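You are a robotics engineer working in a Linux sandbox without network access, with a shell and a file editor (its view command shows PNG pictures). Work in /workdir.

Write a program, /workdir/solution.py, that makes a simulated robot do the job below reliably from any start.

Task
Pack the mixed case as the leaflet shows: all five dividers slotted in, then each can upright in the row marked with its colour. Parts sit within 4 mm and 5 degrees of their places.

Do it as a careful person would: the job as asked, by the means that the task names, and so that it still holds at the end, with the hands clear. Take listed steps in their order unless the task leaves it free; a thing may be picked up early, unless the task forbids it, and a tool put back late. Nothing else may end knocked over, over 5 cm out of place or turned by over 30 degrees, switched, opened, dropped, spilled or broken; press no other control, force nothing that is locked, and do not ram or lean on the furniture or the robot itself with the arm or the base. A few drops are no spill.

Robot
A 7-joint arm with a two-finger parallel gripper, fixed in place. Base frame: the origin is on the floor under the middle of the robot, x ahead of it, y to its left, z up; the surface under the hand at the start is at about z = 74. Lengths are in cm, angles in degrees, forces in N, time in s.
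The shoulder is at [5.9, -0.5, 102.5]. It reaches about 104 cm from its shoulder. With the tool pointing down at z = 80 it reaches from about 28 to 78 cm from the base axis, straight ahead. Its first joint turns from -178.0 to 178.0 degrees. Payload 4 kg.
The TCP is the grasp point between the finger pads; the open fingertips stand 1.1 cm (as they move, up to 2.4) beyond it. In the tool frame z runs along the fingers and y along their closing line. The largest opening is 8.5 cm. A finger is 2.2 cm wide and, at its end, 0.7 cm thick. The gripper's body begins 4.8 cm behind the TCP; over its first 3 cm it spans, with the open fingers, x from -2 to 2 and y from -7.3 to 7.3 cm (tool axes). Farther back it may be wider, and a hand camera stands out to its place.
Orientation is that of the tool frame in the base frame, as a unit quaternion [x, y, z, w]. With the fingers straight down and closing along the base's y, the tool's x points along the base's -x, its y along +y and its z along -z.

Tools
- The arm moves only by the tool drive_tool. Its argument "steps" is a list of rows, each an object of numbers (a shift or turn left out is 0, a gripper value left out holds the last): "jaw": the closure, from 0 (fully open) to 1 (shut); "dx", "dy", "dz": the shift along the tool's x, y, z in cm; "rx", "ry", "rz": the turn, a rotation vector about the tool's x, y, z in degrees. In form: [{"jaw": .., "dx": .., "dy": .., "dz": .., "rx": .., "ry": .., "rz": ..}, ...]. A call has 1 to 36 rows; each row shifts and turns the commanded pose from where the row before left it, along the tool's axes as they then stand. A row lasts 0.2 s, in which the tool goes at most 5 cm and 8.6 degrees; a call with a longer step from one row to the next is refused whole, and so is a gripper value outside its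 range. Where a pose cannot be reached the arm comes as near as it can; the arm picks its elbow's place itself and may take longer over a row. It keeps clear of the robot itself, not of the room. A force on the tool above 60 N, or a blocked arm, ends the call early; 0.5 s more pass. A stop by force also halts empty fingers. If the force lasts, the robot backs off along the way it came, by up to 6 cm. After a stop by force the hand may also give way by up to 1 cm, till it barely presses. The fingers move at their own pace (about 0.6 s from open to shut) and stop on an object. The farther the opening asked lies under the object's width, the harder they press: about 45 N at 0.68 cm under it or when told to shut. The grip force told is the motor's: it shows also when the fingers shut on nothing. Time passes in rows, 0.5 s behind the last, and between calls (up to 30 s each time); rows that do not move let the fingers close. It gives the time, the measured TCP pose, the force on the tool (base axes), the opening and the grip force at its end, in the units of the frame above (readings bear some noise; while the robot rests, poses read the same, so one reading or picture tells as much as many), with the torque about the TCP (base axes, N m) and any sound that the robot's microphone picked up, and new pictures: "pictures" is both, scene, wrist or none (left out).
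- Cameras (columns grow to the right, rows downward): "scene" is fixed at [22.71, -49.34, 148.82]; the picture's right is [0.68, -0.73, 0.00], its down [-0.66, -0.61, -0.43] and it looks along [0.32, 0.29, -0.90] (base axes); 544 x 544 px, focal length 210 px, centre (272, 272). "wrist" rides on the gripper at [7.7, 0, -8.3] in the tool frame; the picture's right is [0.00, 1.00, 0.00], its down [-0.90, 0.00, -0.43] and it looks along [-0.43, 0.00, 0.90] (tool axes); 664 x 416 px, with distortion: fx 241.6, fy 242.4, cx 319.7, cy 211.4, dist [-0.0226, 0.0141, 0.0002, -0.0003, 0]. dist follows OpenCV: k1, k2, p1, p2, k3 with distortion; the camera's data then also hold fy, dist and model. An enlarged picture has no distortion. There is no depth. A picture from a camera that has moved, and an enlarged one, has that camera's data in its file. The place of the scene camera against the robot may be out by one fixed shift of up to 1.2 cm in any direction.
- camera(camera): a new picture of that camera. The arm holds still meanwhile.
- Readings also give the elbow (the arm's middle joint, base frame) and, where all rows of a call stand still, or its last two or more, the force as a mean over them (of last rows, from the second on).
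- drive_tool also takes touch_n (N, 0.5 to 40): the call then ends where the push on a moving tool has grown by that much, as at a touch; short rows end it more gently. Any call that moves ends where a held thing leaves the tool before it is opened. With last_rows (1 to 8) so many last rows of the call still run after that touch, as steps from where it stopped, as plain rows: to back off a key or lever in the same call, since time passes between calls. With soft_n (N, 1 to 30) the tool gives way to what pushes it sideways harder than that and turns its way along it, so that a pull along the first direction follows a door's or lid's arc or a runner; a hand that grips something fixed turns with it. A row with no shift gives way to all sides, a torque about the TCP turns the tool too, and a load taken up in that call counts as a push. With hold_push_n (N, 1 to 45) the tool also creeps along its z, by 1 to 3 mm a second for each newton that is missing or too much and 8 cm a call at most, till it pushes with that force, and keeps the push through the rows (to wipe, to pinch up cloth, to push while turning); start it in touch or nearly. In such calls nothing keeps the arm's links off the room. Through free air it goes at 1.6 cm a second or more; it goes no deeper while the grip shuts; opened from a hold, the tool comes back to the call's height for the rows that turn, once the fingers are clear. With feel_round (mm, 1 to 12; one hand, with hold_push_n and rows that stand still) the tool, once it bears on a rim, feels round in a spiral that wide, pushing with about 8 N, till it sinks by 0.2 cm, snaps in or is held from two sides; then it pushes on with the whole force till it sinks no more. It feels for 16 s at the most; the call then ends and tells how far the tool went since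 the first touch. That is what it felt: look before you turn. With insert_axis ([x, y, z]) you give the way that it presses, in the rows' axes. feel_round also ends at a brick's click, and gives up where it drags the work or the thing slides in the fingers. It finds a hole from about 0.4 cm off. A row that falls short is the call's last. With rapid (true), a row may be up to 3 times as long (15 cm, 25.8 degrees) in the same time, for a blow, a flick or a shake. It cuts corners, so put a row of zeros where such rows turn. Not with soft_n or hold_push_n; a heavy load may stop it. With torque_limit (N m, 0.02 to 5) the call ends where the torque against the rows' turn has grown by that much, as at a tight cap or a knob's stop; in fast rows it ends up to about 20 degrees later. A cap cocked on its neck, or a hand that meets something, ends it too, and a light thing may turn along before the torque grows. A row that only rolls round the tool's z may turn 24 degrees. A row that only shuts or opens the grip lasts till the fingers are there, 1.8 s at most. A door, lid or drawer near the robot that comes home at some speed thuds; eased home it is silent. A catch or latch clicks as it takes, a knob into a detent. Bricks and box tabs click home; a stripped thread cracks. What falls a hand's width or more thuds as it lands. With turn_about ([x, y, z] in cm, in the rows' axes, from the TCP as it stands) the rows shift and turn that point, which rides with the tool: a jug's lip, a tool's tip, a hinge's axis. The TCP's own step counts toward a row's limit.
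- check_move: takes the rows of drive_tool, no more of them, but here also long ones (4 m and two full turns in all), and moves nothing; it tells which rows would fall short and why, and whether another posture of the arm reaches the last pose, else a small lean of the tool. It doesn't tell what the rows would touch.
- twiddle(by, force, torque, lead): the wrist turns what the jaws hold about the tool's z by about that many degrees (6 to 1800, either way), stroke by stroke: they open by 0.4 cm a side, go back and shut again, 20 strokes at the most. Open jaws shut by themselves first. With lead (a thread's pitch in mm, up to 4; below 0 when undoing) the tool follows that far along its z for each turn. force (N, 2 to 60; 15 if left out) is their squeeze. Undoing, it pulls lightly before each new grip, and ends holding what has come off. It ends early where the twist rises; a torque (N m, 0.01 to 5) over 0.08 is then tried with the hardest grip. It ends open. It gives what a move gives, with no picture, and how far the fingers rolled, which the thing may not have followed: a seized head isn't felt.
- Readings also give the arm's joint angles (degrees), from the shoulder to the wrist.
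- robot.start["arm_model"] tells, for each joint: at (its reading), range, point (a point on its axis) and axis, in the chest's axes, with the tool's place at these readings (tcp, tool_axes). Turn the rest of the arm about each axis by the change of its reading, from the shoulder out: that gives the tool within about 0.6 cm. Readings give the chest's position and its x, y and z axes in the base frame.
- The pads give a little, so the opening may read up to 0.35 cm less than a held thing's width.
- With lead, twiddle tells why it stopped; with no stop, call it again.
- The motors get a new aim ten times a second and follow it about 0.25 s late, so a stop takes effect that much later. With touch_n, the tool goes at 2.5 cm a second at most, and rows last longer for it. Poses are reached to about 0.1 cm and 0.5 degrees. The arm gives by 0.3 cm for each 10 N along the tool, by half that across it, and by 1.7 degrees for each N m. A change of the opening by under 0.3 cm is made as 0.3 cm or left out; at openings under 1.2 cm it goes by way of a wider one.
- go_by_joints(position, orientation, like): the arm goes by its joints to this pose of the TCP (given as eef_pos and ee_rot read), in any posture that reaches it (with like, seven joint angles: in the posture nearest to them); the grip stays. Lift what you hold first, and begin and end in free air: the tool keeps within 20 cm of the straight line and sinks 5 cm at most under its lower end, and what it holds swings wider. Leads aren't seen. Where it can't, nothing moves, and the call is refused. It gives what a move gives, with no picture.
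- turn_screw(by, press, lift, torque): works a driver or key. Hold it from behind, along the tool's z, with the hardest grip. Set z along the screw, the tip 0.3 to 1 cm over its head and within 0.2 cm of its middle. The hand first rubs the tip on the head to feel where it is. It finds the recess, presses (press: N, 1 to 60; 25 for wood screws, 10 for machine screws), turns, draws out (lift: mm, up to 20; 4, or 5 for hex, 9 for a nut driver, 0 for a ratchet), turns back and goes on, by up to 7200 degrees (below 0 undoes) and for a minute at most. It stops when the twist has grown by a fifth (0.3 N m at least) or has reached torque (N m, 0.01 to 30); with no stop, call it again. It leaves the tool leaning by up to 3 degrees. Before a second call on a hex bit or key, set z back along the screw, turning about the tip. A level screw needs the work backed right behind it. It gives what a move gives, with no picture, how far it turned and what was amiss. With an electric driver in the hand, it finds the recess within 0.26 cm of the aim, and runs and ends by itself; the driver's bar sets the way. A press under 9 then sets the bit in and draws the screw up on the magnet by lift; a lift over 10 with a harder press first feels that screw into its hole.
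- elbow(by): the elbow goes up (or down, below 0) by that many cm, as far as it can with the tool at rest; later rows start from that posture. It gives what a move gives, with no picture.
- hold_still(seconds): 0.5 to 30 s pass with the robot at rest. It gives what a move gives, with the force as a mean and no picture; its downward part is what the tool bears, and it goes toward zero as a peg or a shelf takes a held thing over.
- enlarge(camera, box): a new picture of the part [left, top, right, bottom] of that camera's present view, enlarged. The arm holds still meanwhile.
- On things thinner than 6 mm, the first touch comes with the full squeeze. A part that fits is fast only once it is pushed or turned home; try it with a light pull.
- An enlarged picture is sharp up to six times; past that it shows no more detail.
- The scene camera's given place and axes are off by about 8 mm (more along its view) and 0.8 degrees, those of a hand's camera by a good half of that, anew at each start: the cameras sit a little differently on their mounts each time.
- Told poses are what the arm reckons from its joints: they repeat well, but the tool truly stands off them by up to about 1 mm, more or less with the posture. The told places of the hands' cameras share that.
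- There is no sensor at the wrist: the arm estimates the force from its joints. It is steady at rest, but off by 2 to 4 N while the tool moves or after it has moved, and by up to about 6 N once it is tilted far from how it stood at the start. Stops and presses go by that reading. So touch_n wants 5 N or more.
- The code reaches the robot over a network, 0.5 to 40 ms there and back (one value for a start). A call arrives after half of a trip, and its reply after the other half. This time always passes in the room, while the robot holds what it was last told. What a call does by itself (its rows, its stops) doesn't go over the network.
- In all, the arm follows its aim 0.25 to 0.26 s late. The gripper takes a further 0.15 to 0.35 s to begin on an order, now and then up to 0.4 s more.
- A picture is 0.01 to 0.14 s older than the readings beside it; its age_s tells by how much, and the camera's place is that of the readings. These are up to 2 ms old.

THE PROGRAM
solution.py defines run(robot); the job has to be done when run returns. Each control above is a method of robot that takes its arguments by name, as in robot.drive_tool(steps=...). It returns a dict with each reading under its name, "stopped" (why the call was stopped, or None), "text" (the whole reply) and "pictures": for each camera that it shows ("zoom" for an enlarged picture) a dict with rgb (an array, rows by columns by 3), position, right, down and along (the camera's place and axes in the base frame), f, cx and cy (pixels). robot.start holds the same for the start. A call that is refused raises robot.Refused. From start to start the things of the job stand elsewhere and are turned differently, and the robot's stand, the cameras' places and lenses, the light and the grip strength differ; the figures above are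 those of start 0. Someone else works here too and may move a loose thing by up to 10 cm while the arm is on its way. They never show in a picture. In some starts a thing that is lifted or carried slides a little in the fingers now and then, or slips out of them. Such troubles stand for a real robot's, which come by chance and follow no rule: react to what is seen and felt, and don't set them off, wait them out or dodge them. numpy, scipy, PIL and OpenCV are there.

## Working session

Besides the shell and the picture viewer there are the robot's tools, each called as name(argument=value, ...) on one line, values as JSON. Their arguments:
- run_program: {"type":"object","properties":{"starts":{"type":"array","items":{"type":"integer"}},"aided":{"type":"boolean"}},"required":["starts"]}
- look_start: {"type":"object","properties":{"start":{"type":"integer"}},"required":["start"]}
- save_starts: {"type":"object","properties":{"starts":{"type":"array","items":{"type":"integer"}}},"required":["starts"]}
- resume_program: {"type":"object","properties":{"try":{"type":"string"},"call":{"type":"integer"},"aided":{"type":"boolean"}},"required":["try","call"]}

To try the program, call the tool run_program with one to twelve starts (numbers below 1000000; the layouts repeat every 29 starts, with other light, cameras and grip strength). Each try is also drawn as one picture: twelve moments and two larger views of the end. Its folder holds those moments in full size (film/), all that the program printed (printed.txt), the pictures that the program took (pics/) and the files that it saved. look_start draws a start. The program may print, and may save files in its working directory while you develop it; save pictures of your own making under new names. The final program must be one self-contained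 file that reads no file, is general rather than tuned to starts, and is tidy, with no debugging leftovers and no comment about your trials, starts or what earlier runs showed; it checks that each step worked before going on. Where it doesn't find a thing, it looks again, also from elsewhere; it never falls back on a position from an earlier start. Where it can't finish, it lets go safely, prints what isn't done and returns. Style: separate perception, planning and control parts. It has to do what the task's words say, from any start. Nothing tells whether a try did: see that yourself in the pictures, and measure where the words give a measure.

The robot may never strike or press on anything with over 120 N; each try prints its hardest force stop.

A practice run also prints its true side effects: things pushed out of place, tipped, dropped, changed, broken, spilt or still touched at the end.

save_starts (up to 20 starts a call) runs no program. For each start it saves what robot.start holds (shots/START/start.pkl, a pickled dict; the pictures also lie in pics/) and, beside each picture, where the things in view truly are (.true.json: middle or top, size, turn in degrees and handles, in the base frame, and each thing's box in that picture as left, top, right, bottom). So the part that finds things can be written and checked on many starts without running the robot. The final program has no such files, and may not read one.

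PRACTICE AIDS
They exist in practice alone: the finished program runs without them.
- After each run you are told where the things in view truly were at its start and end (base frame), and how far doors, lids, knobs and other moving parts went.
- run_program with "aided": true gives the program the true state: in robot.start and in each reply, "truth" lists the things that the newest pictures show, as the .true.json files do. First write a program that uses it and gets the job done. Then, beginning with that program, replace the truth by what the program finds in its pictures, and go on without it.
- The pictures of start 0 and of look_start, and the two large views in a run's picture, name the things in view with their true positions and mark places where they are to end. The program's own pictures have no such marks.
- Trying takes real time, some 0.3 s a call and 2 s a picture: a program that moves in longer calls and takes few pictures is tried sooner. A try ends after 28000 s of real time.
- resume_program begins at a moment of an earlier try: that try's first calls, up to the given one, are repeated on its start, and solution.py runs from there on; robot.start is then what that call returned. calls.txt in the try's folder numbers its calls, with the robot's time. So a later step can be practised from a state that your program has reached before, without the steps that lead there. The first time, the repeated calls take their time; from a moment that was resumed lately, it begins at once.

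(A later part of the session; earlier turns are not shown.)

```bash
            stances = [Pose(DIVIDER_HEIGHT / 2 * UP)]
        fixed = Obstacles([solid for solid in self.solids if not isinstance(solid, Rack)])
        targets = [Target(slot @ level(shift, 0, 0, yaw) @ stance, 0.2 * abs(shift), rack=rack)
                   for rack in self.world.racks for slot in rack.slots
                   for shift, yaw, stance in itertools.product((0, -2.5, 2.5), (0, 180), stances)]
        return [target for target in targets if fixed.room(target.pose.place(self.thing.outline) + UP) > 1.0]

    def rests_on_case(self):
        """The poses of a divider lying flat across the case: on its rim, or a short one on the long ones."""
        short = self.thing.kind == "short"
        if short and not all(place.done for place in self.world.places[:2]):
            return []
        stances = itertools.product((0, -PITCH, PITCH), (-1, 1) if short else (0,), (90, 270), (-90, 90))
        return [Target(self.world.case @ level(x, y, RIM + DIVIDER_THICKNESS / 2, yaw) @ Pose(R=turn(face * X)),
                       0.03 * abs(x)) for x, y, yaw, face in stances]
'''
open(p,'w').write(s)
E
cat > src/30_control.py <<'E'


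# =============================================================================
# Control
# =============================================================================

class Trouble(Exception):
    """A step did not go as planned, so the table needs a new look."""


def waypoints(path, step):
    """Evenly spaced poses along a path of tool poses, a step's length apart at the most."""
    shares = [max(norm(b.p - a.p) / step, angle_between(a, b) / 7.0, 1e-6) for a, b in zip(path, path[1:])]
    run = np.r_[0, np.cumsum(shares)]
    marks = np.linspace(0, run[-1], math.ceil(run[-1]) + 1)[1:]
    legs = np.minimum(np.searchsorted(run, marks), len(shares)) - 1
    return [blend(path[k], path[k + 1], [(mark - run[k]) / shares[k]])[0] for k, mark in zip(legs, marks)]


def row(a, b):
    """The row that takes the tool from one pose to another."""
    change = a.inverse() @ b
    values = np.r_[change.p, Rotation.from_matrix(change.R).as_rotvec(degrees=True)]
    return dict(zip(("dx", "dy", "dz", "rx", "ry", "rz"), values.tolist()))


class Arm:
    """Moves the arm, keeps its latest readings and watches what it holds."""

    def __init__(self, robot):
        self.robot, self.camera = robot, Camera()
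        self.held = self.grip = None
        self.read(robot.start)

    @property
    def load(self):
        """The outline of what the fingers hold, in the tool frame."""
        return self.grip.pose.local(self.held.outline) if self.held else np.zeros((0, 3))

    def carried(self):
        """The held thing where it now is."""
        return self.held.at(self.pose @ self.grip.pose.inverse())

    def read(self, reply):
        self.pose = Pose(reply["eef_pos"], Rotation.from_quat(reply["ee_rot"]).as_matrix())
        self.width = reply["width"]
        return reply["stopped"]

    def look(self):
        picture = self.robot.camera(camera="wrist")["pictures"]["wrist"]
        return View(picture, self.camera, self.pose, self.width, self.pose.place(self.load))

    def drive(self, poses, step, **options):
        """Follow the poses and give the reason if the robot stopped on the way."""
        for _ in range(12):
            path = waypoints([self.pose, *poses], step)
            rows = [row(a, b) for a, b in zip([self.pose] + path, path[:36])]
            stopped = self.read(self.robot.drive_tool(steps=rows, **options))
            log("   at", self.pose.p, "err", self.pose.p - poses[-1].p, round(angle_between(self.pose, poses[-1]), 1), "w", self.width, (stopped or "")[:60])  # dev
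            slid = "left the tool" in (stopped or "")
            if self.held:
                self.check_hold(slid)
            if slid:
                poses = path[np.argmin([norm(pose.p - self.pose.p) + angle_between(pose, self.pose) for pose in path]):]
            elif stopped or len(path) <= 36:
                return stopped
            else:
                poses = path[36:]
        return "the way was not followed to its end"

    def check_hold(self, slid):
        """Notice if the held thing is gone, or if a can has slid so far that it hangs by its neck."""
        thing, grip = self.held, self.grip
        if slid:
            self.read(self.robot.hold_still(seconds=0.5))
            log("   alarm", self.width)  # dev
        if self.width < 0.5 * grip.width or self.width < grip.squeeze + 0.08:
            self.held = self.grip = None
            raise Trouble(f"the {thing.name} slipped out of the fingers")
        if isinstance(thing, Can) and self.width < grip.width - 0.4:
            neck = fingertip(self.width) - NECK_HEIGHT / 2
            self.grip = dataclasses.replace(grip, pose=grip.pose.at_height(neck), width=self.width)

    def near(self, pose, distance, angle):
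        return norm(self.pose.p - pose.p) < distance and angle_between(self.pose, pose) < angle

    def move(self, poses, step=4.0):
        """Follow poses through free air."""
        stopped = self.drive(poses, step)
        if not stopped and not self.near(poses[-1], 0.4, 1.5):
            stopped = self.drive(poses[-1:], step)
        if not self.near(poses[-1], 1.0, 3.0):
            raise Trouble(f"the arm did not arrive ({stopped or 'out of reach'})")

    def settle(self, pose):
        """Trim the tool's pose as finely as the arm allows."""
        for _ in range(2):
            if not self.near(pose, 0.08, 0.3):
                self.move([pose])

    def feel(self, poses, step=0.5):
        """Follow poses slowly until something is touched; gives how far short of the last the tool stopped."""
        self.drive(poses, step, touch_n=8.0)
        return norm(self.pose.p - poses[-1].p)

    def jump(self, pose):
        """Go by the joints to a pose in free air, with the elbow up and the wrist far from its limits."""
        plane = azimuth(wrist_of(pose))
        posture = [plane, 30, 0, 50, 0, 100, swing_and_yaw(pose)[1] - plane]
        with contextlib.suppress(self.robot.Refused):
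            self.read(self.robot.go_by_joints(position=pose.p.tolist(), like=[float(q) for q in posture],
                                              orientation=Rotation.from_matrix(pose.R).as_quat().tolist()))

    def set_jaws(self, width):
        self.read(self.robot.drive_tool(steps=[{"jaw": 1 - width / MAX_OPENING}]))

    def open(self, width):
        self.held = self.grip = None
        if abs(self.width - width) > 0.25:
            self.set_jaws(width)

    def take(self, thing, grip):
        """Shut the fingers and tell whether they stopped on the thing's width."""
        self.set_jaws(grip.squeeze)
        log("   grip", self.width)  # dev
        if abs(self.width - grip.width) > min(0.4, 0.7 * grip.width) or self.width < grip.squeeze + 0.08:
            return False
        error = grip.on(thing).inverse() @ self.pose
        between_pads = Pose(error.p * [1, 0, 1], turn(Rotation.from_matrix(error.R).as_rotvec(degrees=True) * Y))
        pose = grip.pose if grip.grazing else grip.pose @ between_pads
        self.held, self.grip = thing, dataclasses.replace(grip, pose=pose)
        return True
E
cat > src/40_job.py <<'E'


# =============================================================================
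# The job
# =============================================================================

SWEEP = (-80, -57, -34, -11, 12, 35, 58)
STAND_OFF = 9.0
MAX_STEPS, MAX_TROUBLES, MAX_SEARCHES = 90, 24, 3
MAX_TRIES = {Can: 14, Divider: 24}


class Scout:
    """Takes the camera to viewpoints and keeps the world up to date with what it shows."""

    def __init__(self, arm, world):
        self.arm, self.world = arm, world
        self.doubts, self.alarms, self.searches = [], set(), collections.Counter()

    def views_from(self, poses):
        arm, views = self.arm, []
        arm.open(MAX_OPENING)
        for pose in filter(None, poses):
            if arm.drive(plan_transit(self.world, arm.pose, above_things(self.world, pose)), 4.5):
                raise Trouble("the arm was stopped on its way to a viewpoint")
            views.append(arm.look())
        return views

    def opposite_views(self, target, height, yaw, offset=(0, 0, 0)):
        """Two views of a point, half a turn apart, so that errors of the camera's mount cancel."""
        stances = [(yaw, np.array(offset)), (yaw + 180, -np.array(offset))]
        stances.sort(key=lambda stance: abs(wrap(stance[0] - swing_and_yaw(self.arm.pose)[1])))
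        return self.views_from([viewpoint(target + height * UP + shift, target, angle) for angle, shift in stances])

    def views_round(self, target, angles, out):
        """Slanting views of a point from several sides."""
        eyes = [np.r_[(target + out * heading(angle))[:2], max(target[2] + 22, 104)] for angle in angles]
        return self.views_from([viewpoint(eye, target, azimuth(target)) for eye in eyes])

    def sweep(self, radius):
        """Views of the whole table."""
        arm = self.arm
        poses = [within_reach(tool_down(SHOULDER * [1, 1, 0] + radius * heading(angle) + 120 * UP, angle + 90, 10))
                 for angle in SWEEP]
        arm.drive([within_reach(arm.pose.at_height(max(arm.pose.p[2], 112)))], 4.5)
        arm.jump(poses[0])
        return self.views_from(poses)

    def view_case(self, stances):
        """Views of the case from above, for pairs of a turn from the arm's plane and a tilt."""
        middle, poses = self.world.case.p, []
        for change, tilt in stances:
            yaw = azimuth(middle) + change
            axes = tool_down(middle, yaw, tilt).R
            eye = middle + 116 * UP + (5 - tilt / 4.5) * heading(yaw)
            poses.append(within_reach(Pose(eye - axes @ CAMERA_IN_TOOL, axes)))
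        return self.views_from(poses)

    # ---- Finding everything ----

    def survey(self):
        """Find everything anew."""
        world, first, views = self.world, self.world.case is None, []
        for radius in (50, 38, 60):
            views += self.sweep(radius)
            if self.find_case(views):
                break
        else:
            raise Trouble("the case is not to be seen")
        close = self.view_case([(120, 10), (50, 0), (0, 25), (-60, 0), (-120, 20)])
        views += close
        world.case = fit_case(views, world.case, world.packed(Can), calibrate=first)[0]
        if first:
            balance_white(close, world.case)
        world.leaflet = world.leaflet or search_leaflet(views, Area((55, -40), (95, 40), 0.5))
        self.take_stock(views, close)
        self.find_missing(views)
        log("survey", world.case.p[:2], round(world.case.yaw, 2), self.arm.camera.mount, world.leaflet and world.leaflet.pose.p, [int(place.done) for place in world.places], "strays", [(thing.name, thing.middle) for thing in world.strays()], "missing", [part.name for part in world.unpacked(world.loose)])  # dev
        note("survey", loose=[(thing.name, thing.pose) for thing in world.loose])  # dev

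    def find_case(self, views):
        world = self.world
        if world.case:
            pose, share, fixed = fit_case(views, world.case, world.packed(Can))
            if not fixed or share < 0.55:
                pose = find_case(views, Area.around(world.case.p, 15, 0.5), world.case.yaw + np.arange(-60, 61, 2),
                                 world.packed(Can))
        else:
            pose = find_case(views, Area((22, -45), (78, 45), 0.5), np.arange(0, 180, 2), calibrate=True)
        world.case = pose or world.case
        return pose is not None

    def take_stock(self, views, close):
        """Note the cans and dividers that stand, and the places that have been filled."""
        world = self.world
        packed = [world.case.place(can.pose.p) for can in world.packed(Can)]
        lids = [(lid, paint) for lid, paint in find_lids(views, Area((18, -88), (98, 72), 0.2), world.case)
                if all(gap(lid, other) > 3 for other in packed)]
        world.loose = name_cans(lids, [part.colour for part in world.unpacked() if isinstance(part, Can)])
        for place in world.places:
            if not place.done and isinstance(place.part, Divider):
                place.done = is_seated(close, place.thing(world.case))
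        if not all(place.done for place in world.places[:len(DIVIDER_PLACES)]):
            for divider in find_standing_dividers(views, Area((20, -60), (80, 55), 0.2), np.arange(0, 180, 2)):
                wanted = [part.name for part in world.unpacked(world.loose)]
                if divider.name in wanted and not over_case(world.case, divider.middle, 1.0):
                    world.loose.append(divider)
        world.loose = [thing for thing in world.loose if all(gap(thing.middle, doubt) > 1.5 for doubt in self.doubts)]
        self.doubts = []
        self.sort_out()

    def sort_out(self):
        """Count loose cans that stand in a cell of their colour as packed, and note the racks and the table."""
        world = self.world
        for place, can in itertools.product(world.places, list(world.loose)):
            if isinstance(can, Can) and can.standing and can.name == place.part.name and not place.done:
                if gap(can.pose.p, place.thing(world.case).pose.p) < 0.7:
                    place.done = True
                    world.loose.remove(can)
        world.note_racks()
        world.note_table()

    def find_missing(self, views):
        """Search for the parts that neither stand nor are packed, if need be from elsewhere too."""
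        world = self.world
        for radius in (None, 62):
            missing = [part for part in world.unpacked(world.loose) if self.searches[part.name] < MAX_SEARCHES]
            if missing and radius:
                views = views + self.sweep(radius)
            for part in missing:
                found = Search(views, part, world.solids()).anywhere(Area((24, -88), (95, 66), 1.5))
                log(" search", part.name, [(round(score, 2), thing.middle) for score, thing in found])  # dev
                for _, guess in [entry for entry in found if entry[0] > 0.04][:2]:
                    world.loose.append(guess)
                    if self.examine(guess):
                        break
                else:
                    self.searches[part.name] += bool(radius)

    def examine(self, thing):
        """Measure a loose thing's pose from close by; gives it, or None if it is not there."""
        world = self.world
        if isinstance(thing, Can):
            views = self.views_round(thing.middle, angle_of(thing.pose.R[:, 2]) + np.arange(0, 360, 90), 22)
        else:
            views = self.views_round(thing.middle, angle_of(thing.pose.R[:, 1] + 0.5 * thing.pose.R[:, 0])
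                                     + np.arange(0, 360, 90), 16)
        world.loose.remove(thing)
        if len(views) < 2:
            return None
        score, found = Search(views, thing, world.solids()).near(thing.middle, thing.pose)
        found = settled(right_way_up(views, found), world.case)
        log(" examine", found.name, round(score, 2), found.middle, "yaw", round(found.pose.yaw), "tilt", round(180 - lean_of(found.pose)), len(views))  # dev
        note("examine", thing=found.name, pose=found.pose, guess=thing.pose, score=score, views=len(views), solids=[(type(s).__name__, s.pose, getattr(s, "half", None), s.materials) for s in world.solids()])  # dev
        if score < 0.15:
            return None
        world.loose.append(found)
        self.sort_out()
        return found

    def read_labels(self):
        """Look at the long walls from outside and lay out the cells by the colours marked there."""
        world, views = self.world, []
        for shift, out, side in itertools.product((0, -10, 10), (16, 24), (-1, 1)):
            wall = world.case.place([0, side * CASE_HALF[1], RIM])
            eye = world.case.place([shift, side * (CASE_HALF[1] + out), 108])
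            views += self.views_from([viewpoint(eye, wall, azimuth(eye))])
            labels = read_labels(views, world.case, world.loose) if views else None
            if labels:
                log("labels", labels, len(views))  # dev
                return world.add_cells(labels)
        raise Trouble("the marks on the case are not to be made out")

    # ---- Checks on the way ----

    def alarm(self, message):
        """Ask for a new survey, unless one has just been made for the same reason."""
        if message not in self.alarms:
            self.alarms.add(message)
            raise Trouble(message)

    def check_scene(self, view):
        """Make sure that the standing cans which the view should show are still in their places."""
        loose = self.world.loose
        for can in loose:
            if isinstance(can, Can) and can.standing and lid_in_view(view, can.pose.p):
                in_sight = view.sees_past(can.pose.p + circle(2.7, 8), [other for other in loose if other is not can])
                if in_sight.all() and centre_lid(view, can.pose.p)[1] < 0.14:
                    self.alarm(f"a {can.name} is no longer where it was")

    def check_case(self):
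        """Make sure that the case has not moved."""
        world = self.world
        note("hover_case", pose=world.case, share=1)  # dev
        if not case_in_place(self.arm.look(), world.case, world.packed(), world.loose):
            self.alarm("the case is no longer where it was")

    def doubt(self, thing):
        self.doubts.append(thing.middle)
        raise Trouble(f"the {thing.name} is not where it was seen")

    def measure_can(self, can):
        view = self.arm.look()
        lid, contrast = centre_lid(view, can.pose.p)
        log("  measure", lid - can.pose.p, round(contrast, 2))  # dev
        if contrast < 0.17:
            self.doubt(can)
        can.pose = Pose(lid, can.pose.R)
        self.check_scene(view)

    def measure_divider(self, divider):
        """Measure a standing divider closely, and with it its rack."""
        edge = divider.top_edge
        views = self.opposite_views(edge.p, 27, azimuth(edge.p) + 90)
        found = measure_divider(views, edge, 0.25) if views else None
        if not found or found.kind != divider.kind:
            self.doubt(divider)
        self.world.loose[self.world.loose.index(divider)] = found
        for rack in self.world.racks:
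            if rack.holds(found.middle):
                rack.follow(found.pose)
        self.check_scene(views[0])
        return found

    def measure_rack(self, rack):
        """Measure where the slots of a rack lie; gives how far it has moved."""
        before, top = rack.pose, TABLE + RACK_HEIGHT
        views = self.opposite_views(rack.pose.at_height(top).p, 30, azimuth(rack.pose.p) + 90)
        lines = [trace_line(views, (slot @ Pose(shift * Y)).at_height(top), RACK_LENGTH / 2 - 1, slot_evidence)
                 for slot in rack.slots for shift in (0, -1, 1) if views]
        line, share = max(lines, key=lambda entry: entry[1], default=(None, 0))
        if share > 0.7:
            rack.follow(line)
        log("  rack", round(share, 2), before.local(rack.pose.p), round(rack.pose.yaw - before.yaw, 2))  # dev
        return rack.pose @ before.inverse()

    def confirm(self, place):
        """Look from above whether a part sits in its place, and measure the case again."""
        world = self.world
        middle = world.case.at_height(RIM).p
        if isinstance(place.part, Divider):
            yaw = azimuth(middle) + 90
            views = self.opposite_views(middle, 32, yaw, 7 * heading(yaw + wrap(world.case.yaw + 45 - yaw, 90)))
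        else:
            yaw = azimuth(middle) + wrap(world.case.yaw + 90 - azimuth(middle), 180)
            views = self.views_from([viewpoint(middle + 35 * UP - 2 * heading(yaw), middle - 2 * heading(yaw), yaw)])
        pose, share, fixed = fit_case(views, world.case, world.packed(Can), world.loose) if views else (None, 0, False)
        note("high_case", pose=pose, share=share)  # dev
        if share < 0.5 or not fixed:
            raise Trouble("the case is no longer where it was")
        world.case = pose
        if isinstance(place.part, Divider):
            place.done = is_seated(views, place.thing(pose))
        else:
            for cell in world.places[len(DIVIDER_PLACES):]:
                expected = cell.thing(pose).pose.p
                if cell is place or (cell.done and lid_in_view(views[0], expected)):
                    lid, contrast = centre_lid(views[0], expected)
                    log("  lid", lid - expected, round(contrast, 2)) if cell is place or contrast < 0.25 else None  # dev
                    cell.done = contrast > 0.17 and gap(lid, expected) < 0.55
                    if not cell.done:
                        raise Trouble(f"a {cell.part.name} does not sit in its place")
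        if not place.done:
            raise Trouble(f"the {place.part.name} does not sit in its place")
        self.alarms.clear()


class Packer:
    """Fills the places of the case one after the other."""

    def __init__(self, robot):
        self.arm, self.world = Arm(robot), World()
        self.scout = Scout(self.arm, self.world)
        self.tries, self.origin = collections.Counter(), None

    def work(self):
        """Take steps until none is left; after any trouble free the hand and look at everything again."""
        troubles, surveyed = 0, False
        for _ in range(MAX_STEPS):
            try:
                self.free_hand()
                if not surveyed:
                    self.scout.survey()
                    surveyed = True
                if not self.step():
                    return
            except (Trouble, self.arm.robot.Refused) as trouble:
                print(f"Looking again: {trouble}.")
                troubles, surveyed = troubles + 1, False
                if troubles >= MAX_TROUBLES:
                    return

    def finish(self):
        """Leave the hand empty and clear, and say what is not done."""
        arm = self.arm
        for _ in range(3):
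            with contextlib.suppress(Trouble, arm.robot.Refused):
                self.free_hand()
                arm.move([within_reach(arm.pose.at_height(max(arm.pose.p[2], 110)))])
                break
        left = [part.name for part in self.world.unpacked()]
        print(f"Not packed: {', '.join(left)}." if left else "The case is packed.")

    def step(self):
        """Right a fallen part or else fill the next place; tells whether there was something to do."""
        world = self.world
        if any(self.right(thing) for thing in world.strays() if self.may_try(thing)):
            return True
        for place in world.places:
            if not place.done:
                if self.may_try(place.part) and self.fill(place):
                    return True
                if isinstance(place.part, Divider):
                    return False
        if len(world.places) == len(DIVIDER_PLACES):
            self.scout.read_labels()
            return True
        return False

    def may_try(self, part):
        return self.tries[part.name] < MAX_TRIES[type(part)]

    def fill(self, place):
        """Bring a part into a place, or to a spot for a better grip; tells whether one could be moved."""
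        world = self.world
        log("FILL", place.part.name, place.part.pose.p[:2])  # dev
        things = [thing for thing in world.loose if thing.name == place.part.name and thing.standing]
        if isinstance(place.part, Divider):
            things = map(self.scout.measure_divider, sorted(things, key=lambda thing: gap(thing.middle, world.case.p)))
        else:
            things.sort(key=lambda thing: -gap(thing.middle, SHOULDER))
        for thing in things:
            move = Planner(world, thing).packing(place)
            if move:
                self.pack(move, place)
                return True
        for can in things:
            move = Planner(world, can).regripping(place)
            if move:
                self.shift(move)
                return True
        return False

    def right(self, thing):
        """Take a fallen or misplaced part a step towards standing ready; tells whether anything was done."""
        log("RIGHT", thing.name, thing.middle)  # dev
        if not Planner(self.world, thing).righting():
            return False
        found = self.scout.examine(thing)
        if not found:
            self.tries[thing.name] += 1
            raise Trouble(f"the {thing.name} is not where it was seen")
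        move = found in self.world.strays() and Planner(self.world, found).righting()
        if move:
            if move.target.rack:
                move.pose = self.scout.measure_rack(move.target.rack) @ move.pose
            self.shift(move)
        return True

    # ---- Handling ----

    def pack(self, move, place):
        """Carry a part to the case, put it in and see that it sits."""
        arm = self.arm
        self.pick(move)
        self.carry(move.pose)
        self.scout.check_case()
        above, goal = arm.pose, move.pose @ arm.grip.pose
        note("put", thing=move.thing.name, pose=move.pose)  # dev
        if isinstance(move.thing, Divider):
            arm.move([goal.at_height(above.p[2])])
            arm.feel(jiggle(goal, move.pose), 0.3)
            most = DIVIDER_HEIGHT / 2 - 0.5
        else:
            arm.settle(goal.at_height(above.p[2]))
            most = MAX_SLIDE
        height = self.lower(goal) if arm.pose.p[2] < goal.p[2] + 6.5 or most == MAX_SLIDE else np.inf
        if height > most:
            arm.move([arm.pose.at_height(above.p[2])], step=1.2)
            raise Trouble(f"the {move.thing.name} does not go in")
        self.release()
        self.scout.confirm(place)

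    def shift(self, move):
        """Carry a part to a pose in which it waits for a new grip."""
        self.pick(move)
        self.set_down(move.pose, move.target.rack is not None)

    def pick(self, move):
        arm, thing, grip = self.arm, move.thing, move.grip
        self.tries[thing.name] += 1
        log(" pick", thing.name, thing.pose.p, "grip", grip.pose.p, grip.width, round(grip.opening, 1), grip.grazing, round(grip.cost, 2), "tool", swing_and_yaw(grip.on(thing)), "->", move.pose.p, move.pose.R[2], swing_and_yaw(move.pose @ grip.pose))  # dev
        arm.open(grip.opening)
        stand_off = within_reach(backed_off(grip.on(thing), STAND_OFF))
        arm.move(plan_transit(self.world, arm.pose, stand_off))
        if isinstance(thing, Can) and thing.standing:
            self.scout.measure_can(thing)
        goal = grip.on(thing)
        note("pick", thing=thing.name, pose=thing.pose)  # dev
        arm.move([within_reach(backed_off(goal, 6.0))])
        if grip.grazing:
            advance = fingertip(grip.width) - fingertip(grip.opening)
            arrived = arm.feel([backed_off(goal, -advance - 1.0)]) < 1.7
            arm.move([backed_off(arm.pose, advance - 0.1)])
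        else:
            arrived = arm.feel([goal]) < 0.5
        if not (arrived and arm.take(thing, grip)):
            arm.open(grip.opening)
            arm.move([stand_off], step=1.5)
            self.scout.doubt(thing)
        self.world.loose.remove(thing)
        self.origin = arm.carried().pose if thing.standing else None

    def carry(self, pose):
        arm, world = self.arm, self.world
        path = plan_carry(world, Relief(world.solids(), 1.5), arm.carried(), arm.grip, pose)
        if not path:
            raise Trouble(f"there is no way for the {arm.held.name}")
        rise = path[0].p[2] - arm.pose.p[2]
        arm.move([arm.pose.shifted(min(rise, 3.0) * UP)], step=1.2)
        arm.move(path, step=2.4)

    def lower(self, goal):
        """Lower the tool towards a pose until its load bears; gives how high above that pose it stays."""
        self.arm.feel([goal.shifted(-1.2 * UP)])
        log(" SEAT", round(self.arm.pose.p[2] - goal.p[2], 2))  # dev
        return self.arm.pose.p[2] - goal.p[2]

    def set_down(self, pose, in_slot):
        """Carry the held thing to a pose and let go; a slot is felt for to both sides."""
        arm, thing = self.arm, self.arm.held.at(pose)
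        self.carry(pose)
        heights = []
        for shift in (0, 0.2, -0.2, 0.4, -0.4, 0.6, -0.6, 0) if in_slot else (0,):
            goal = pose @ Pose(shift * Y) @ arm.grip.pose
            if heights:
                arm.move([arm.pose.shifted(0.8 * UP)])
            arm.settle(goal.at_height(arm.pose.p[2]))
            heights.append(self.lower(goal))
            if heights[-1] < max(0.9, max(heights) - 1.2):
                break
        if heights[-1] > MAX_SLIDE:
            raise Trouble(f"something is in the way of the {thing.name}")
        self.release()
        self.world.loose.append(thing)

    def release(self):
        arm = self.arm
        arm.open(arm.grip.release)
        arm.move([backed_off(arm.pose, 5.0)], step=1.5)
        arm.move([within_reach(backed_off(arm.pose, STAND_OFF - 5.0))])

    def free_hand(self):
        """Put what is held back where it stood, or failing that straight down."""
        arm, origin, self.origin = self.arm, self.origin, None
        if arm.held and origin:
            self.set_down(origin, isinstance(arm.held, Divider))
        elif arm.held:
            self.lower(arm.pose.shifted((TABLE - arm.pose.place(arm.load)[:, 2].min()) * UP))
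            self.release()


def run(robot):
    packer = Packer(robot)
    packer.work()
    packer.finish()
E
python3 - <<'E'
p='/workdir/src/20_planning.py'; s=open(p).read()
s=s.replace('''# ---- Grips ----''','''def jiggle(goal, divider):
    """Tool poses that circle while a divider, even one that has slid, passes the rim and finds its guides."""
    heights = np.arange(10.4, 6.2, -0.05)
    shifts = np.resize(circle(1, 6), (len(heights), 3)) * [0.3, 0.15, 0] + np.outer(heights, UP)
    return [goal.shifted(divider.R @ shift) for shift in shifts] + [goal.shifted(6.0 * UP)]


# ---- Grips ----''')
open(p,'w').write(s)
E
python3 dev/build.py dev; python3 -m pyflakes solution.py 2>/dev/null | head; python3 -c "import ast;ast.parse(open('solution.py').read())"; wc -l solution.py; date
```

```text
2125 solution.py
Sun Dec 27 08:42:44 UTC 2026
```

```bash
cd /workdir && ls src dev runs 2>/dev/null && wc -l src/* && cat src/00_geometry.py
```

```text
dev:
aided1.py
ba.py
build.py
calls.py
collect.py
data.py
exp_insert.py
exp_jiggle.py
explib.py
inhand.py
leaf.py
lib.py
logger.py
mont.py
moves.py
rep.py
src_v1
t1.py
t10.py
t11.py
t12.py
t13.py
t14.py
t2.py
t3.py
t4.py
t5.py
t6.py
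t7.py
t8.py
t9.py
t_cal.py
t_conf.py
t_div.py
t_held.py
t_lid.py
t_track.py

runs:
002_start1
003_start0
004_start0
005_start0
006_start0
007_start0
008_start1
008_start11
008_start14
008_start16
008_start5
008_start8
009_start3
010_start10
010_start12
010_start13
010_start2
010_start4
010_start6
010_start7
010_start9
011_start0
011_start2
012_start0
012_start1
012_start2
012_start3
012_start4
012_start5
013_start2
013_start6
014_start2
014_start6
015_start1
015_start2
015_start4
015_start5
015_start6
015_start7
016_start2

src:
00_geometry.py
10_perception.py
20_planning.py
30_control.py
40_job.py
   256 src/00_geometry.py
   661 src/10_perception.py
   567 src/20_planning.py
   132 src/30_control.py
   466 src/40_job.py
  2082 total
"""Pack a mixed case: two long dividers, three short ones, then the cans row by row.

The file has five parts: geometry (frames, solids, the things of the job), perception
(pictures to poses), planning (grips and paths), control (the arm) and the job itself.
Lengths are in cm and angles in degrees, in the robot's base frame.
"""
import collections
import contextlib
import dataclasses
import functools
import itertools
import math

import cv2
import numpy as np
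from scipy import ndimage, optimize, spatial
from scipy.spatial.transform import Rotation

# =============================================================================
# Geometry
# =============================================================================

X, Y, UP = np.eye(3)
TABLE = 74.0

CASE_HALF = np.array([14.6, 11.0])
CASE_HEIGHT, CASE_WALL, CASE_FLOOR = 7.8, 0.3, 0.4
RIM = TABLE + CASE_HEIGHT
PITCH = 7.2
ROWS = PITCH * np.array([-1.5, -0.5, 0.5, 1.5])
COLUMNS = PITCH * np.array([-1.0, 0.0, 1.0])

DIVIDER_LENGTH = {"long": 28.3, "short": 21.1}
DIVIDER_HEIGHT, DIVIDER_THICKNESS = 7.0, 0.3
# Where the notches lie along a divider, and whether they open upwards (1) or downwards (-1).
NOTCHES = {"long": ((-7.2, 0.0, 7.2), 1), "short": ((-3.6, 3.6), -1)}
# Places in the case in the leaflet's order: kind, x, y and turn in the case's frame.
DIVIDER_PLACES = [("long", 0.0, -3.6, 0), ("long", 0.0, 3.6, 0), ("short", 0.0, 0.0, 90),
                  ("short", -7.2, 0.0, 90), ("short", 7.2, 0.0, 90)]
SEATED_TOP = TABLE + CASE_FLOOR + DIVIDER_HEIGHT
RACK_SPACING, RACK_LENGTH, RACK_HEIGHT, SLOT_FLOOR = 3.4, 14.0, 2.6, TABLE + 0.8
RACKED_TOP = SLOT_FLOOR + DIVIDER_HEIGHT

CAN_RADIUS, CAN_HEIGHT, LID_RADIUS, NECK_HEIGHT = 3.3, 15.7, 2.7, 1.5
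LID = TABLE + CAN_HEIGHT
COLOURS = ["orange", "blue", "red", "black"]

LEAFLET_HALF, LEAFLET_LEAN = np.array([21.0, 14.85]), 30.0

SHOULDER = np.array([6.0, 0.0, 102.5])
UPPER_ARM, FOREARM, WRIST_TO_TCP = 42.1, 31.4, 30.95
WRIST_RANGE = (25.0, 72.3)
MAX_OPENING = 8.5
CAMERA_IN_TOOL, CAMERA_PITCH = np.array([7.7, 0.0, -8.3]), 25.5


def heading(angle):
    return np.array([math.cos(math.radians(angle)), math.sin(math.radians(angle)), 0.0])


def angle_of(vector):
    return math.degrees(math.atan2(vector[1], vector[0]))


def azimuth(point):
    """The direction of a point as seen from the shoulder."""
    return angle_of(point - SHOULDER)


def wrap(angle, period=360):
    return (angle + period / 2) % period - period / 2


def turn(vector):
    """The rotation matrix of a rotation vector in degrees."""
    return Rotation.from_rotvec(vector, degrees=True).as_matrix()


def norm(vectors):
    return np.linalg.norm(vectors, axis=-1)


def gap(a, b):
    """The level distance between points."""
    return norm(np.asarray(a)[..., :2] - np.asarray(b)[..., :2])


def circle(radius, count, z=0.0):
    angles = np.arange(count) * 2 * np.pi / count
    return np.column_stack([radius * np.cos(angles), radius * np.sin(angles), np.full(count, z)])


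def lattice(*axes):
    return np.stack(np.meshgrid(*axes, indexing="ij"), -1).reshape(-1, len(axes)).astype(float)


class Pose:
    """A rigid frame: its origin p and the matrix R of its axes."""

    def __init__(self, p=(0, 0, 0), R=np.eye(3)):
        self.p, self.R = np.array(p, float), np.array(R, float)

    def __matmul__(self, other):
        return Pose(self.p + self.R @ other.p, self.R @ other.R)

    def inverse(self):
        return Pose(-self.p @ self.R, self.R.T)

    def place(self, points):
        return self.p + np.asarray(points) @ self.R.T

    def local(self, points):
        return (np.asarray(points) - self.p) @ self.R

    def shifted(self, shift):
        return Pose(self.p + shift, self.R)

    def at_height(self, z):
        return Pose([self.p[0], self.p[1], z], self.R)

    @property
    def yaw(self):
        return angle_of(self.R[:, 0])


def angle_between(a, b):
    return math.degrees(math.acos(np.clip((np.trace(a.R.T @ b.R) - 1) / 2, -1, 1)))


def lean_of(pose):
    """How far a tool pose leans from pointing straight down."""
    return math.degrees(math.acos(np.clip(-pose.R[2, 2], -1, 1)))


def level(x, y, z, yaw=0.0):
    return Pose([x, y, z], turn(yaw * UP))


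def tool_down(point, yaw, tilt=0.0):
    """The tool pointing down with its camera towards yaw, the fingers swung that way by tilt."""
    axes = np.column_stack([heading(yaw), heading(yaw - 90), -UP])
    return Pose(point, axes @ turn(tilt * Y))


def over_case(case, point, margin=0.0):
    return bool((np.abs(case.local(point)[:2]) < CASE_HALF + margin).all())


class Box:
    def __init__(self, pose, half, materials=()):
        self.pose, self.half, self.materials = pose, np.array(half, float), materials
        self.outline = lattice([-1, 1], [-1, 1], [-1, 1]) * self.half

    def distance(self, points):
        beyond = np.abs(self.pose.local(points)) - self.half
        return norm(np.maximum(beyond, 0)) + np.minimum(beyond.max(-1), 0)


class Rack(Box):
    """A block with slots for dividers; its frame lies on the table, with x along the slots."""

    def __init__(self, pose, count):
        super().__init__(pose, [RACK_LENGTH / 2, RACK_SPACING * count / 2, RACK_HEIGHT], ("card",))
        self.count = count

    @property
    def slots(self):
        """Frames on the floors of the slots."""
        offsets = RACK_SPACING * (np.arange(self.count) - (self.count - 1) / 2)
        return [(self.pose @ Pose(offset * Y)).at_height(SLOT_FLOOR) for offset in offsets]

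    def holds(self, point):
        return self.distance(np.r_[point[:2], TABLE]) < 0

    def follow(self, line):
        """Move sideways, so that the nearest slot lies under a level frame's x axis."""
        slot = min(self.slots, key=lambda slot: abs(slot.local(line.p)[1]))
        change = level(0, slot.local(line.p)[1], 0, wrap(line.yaw - slot.yaw, 180))
        self.pose = slot @ change @ slot.inverse() @ self.pose


class Can:
    """A can; its frame lies in the middle of the lid, with z pointing out of it."""

    outline = np.vstack([0 * UP, -CAN_HEIGHT * UP, circle(LID_RADIUS, 16)] + [
        circle(CAN_RADIUS, 16, z) for z in np.linspace(-NECK_HEIGHT, -CAN_HEIGHT, 5)])

    def __init__(self, colour, pose):
        self.colour, self.pose = colour, pose

    def at(self, pose):
        return Can(self.colour, pose)

    def flipped(self):
        return self.at(self.pose @ Pose(-CAN_HEIGHT * UP, turn(180 * X)))

    @property
    def name(self):
        return f"{self.colour} can"

    @property
    def materials(self):
        return ("orange", "red") if self.colour == "orange" else (self.colour,)

    @property
    def middle(self):
        return self.pose.place(-CAN_HEIGHT / 2 * UP)

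    @property
    def standing(self):
        return self.pose.R[2, 2] > 0.99999 and self.pose.p[2] < LID + 1

    def distance(self, points):
        local = self.pose.local(points)
        radius = np.interp(local[..., 2], [-NECK_HEIGHT, 0], [CAN_RADIUS, LID_RADIUS])
        side = norm(local[..., :2]) - radius
        end = np.abs(local[..., 2] + CAN_HEIGHT / 2) - CAN_HEIGHT / 2
        return np.where((side > 0) & (end > 0), np.hypot(side, end), np.maximum(side, end))


class Divider(Box):
    """A divider; its frame lies in its middle, with x along it and z towards its top edge."""

    def __init__(self, kind, pose):
        super().__init__(pose, [DIVIDER_LENGTH[kind] / 2, DIVIDER_THICKNESS / 2, DIVIDER_HEIGHT / 2], ("card",))
        self.kind, self.name, self.middle = kind, f"{kind} divider", pose.p
        self.outline = lattice(np.linspace(-1, 1, 15), [0], [-1, 0, 1]) * self.half

    def at(self, pose):
        return Divider(self.kind, pose)

    def flipped(self):
        return self.at(self.pose @ Pose(R=turn(180 * X)))

    @property
    def top_edge(self):
        return self.pose @ Pose(DIVIDER_HEIGHT / 2 * UP)

    @property
    def standing(self):
        return self.pose.R[2, 2] > 0.9999 and abs(self.top_edge.p[2] - RACKED_TOP) < 0.3


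def fingertip(width):
    """How far the fingertips stand beyond the TCP at an opening."""
    return math.sqrt(5.75 ** 2 - (width / 2 - 0.55) ** 2) - 3.3


def finger_links(width):
    """The corners of the links of the finger on the +y side, in the tool frame."""
    tip, pad = fingertip(width), width / 2
    stations = [(1.1, pad, pad + 0.7, tip), (1.1, pad, pad + 1.35, tip - 0.7),
                (1.1, pad, pad + 1.35, tip - 3.7), (1.5, pad, pad + 3.2, tip - 4.3),
                (1.5, 2.0, 6.25 + 0.09 * width, -6.3 - 0.3 * width)]
    sections = [lattice([-x, x], [inner, outer], [z]) for x, inner, outer, z in stations]
    return list(zip(sections, sections[1:]))
```

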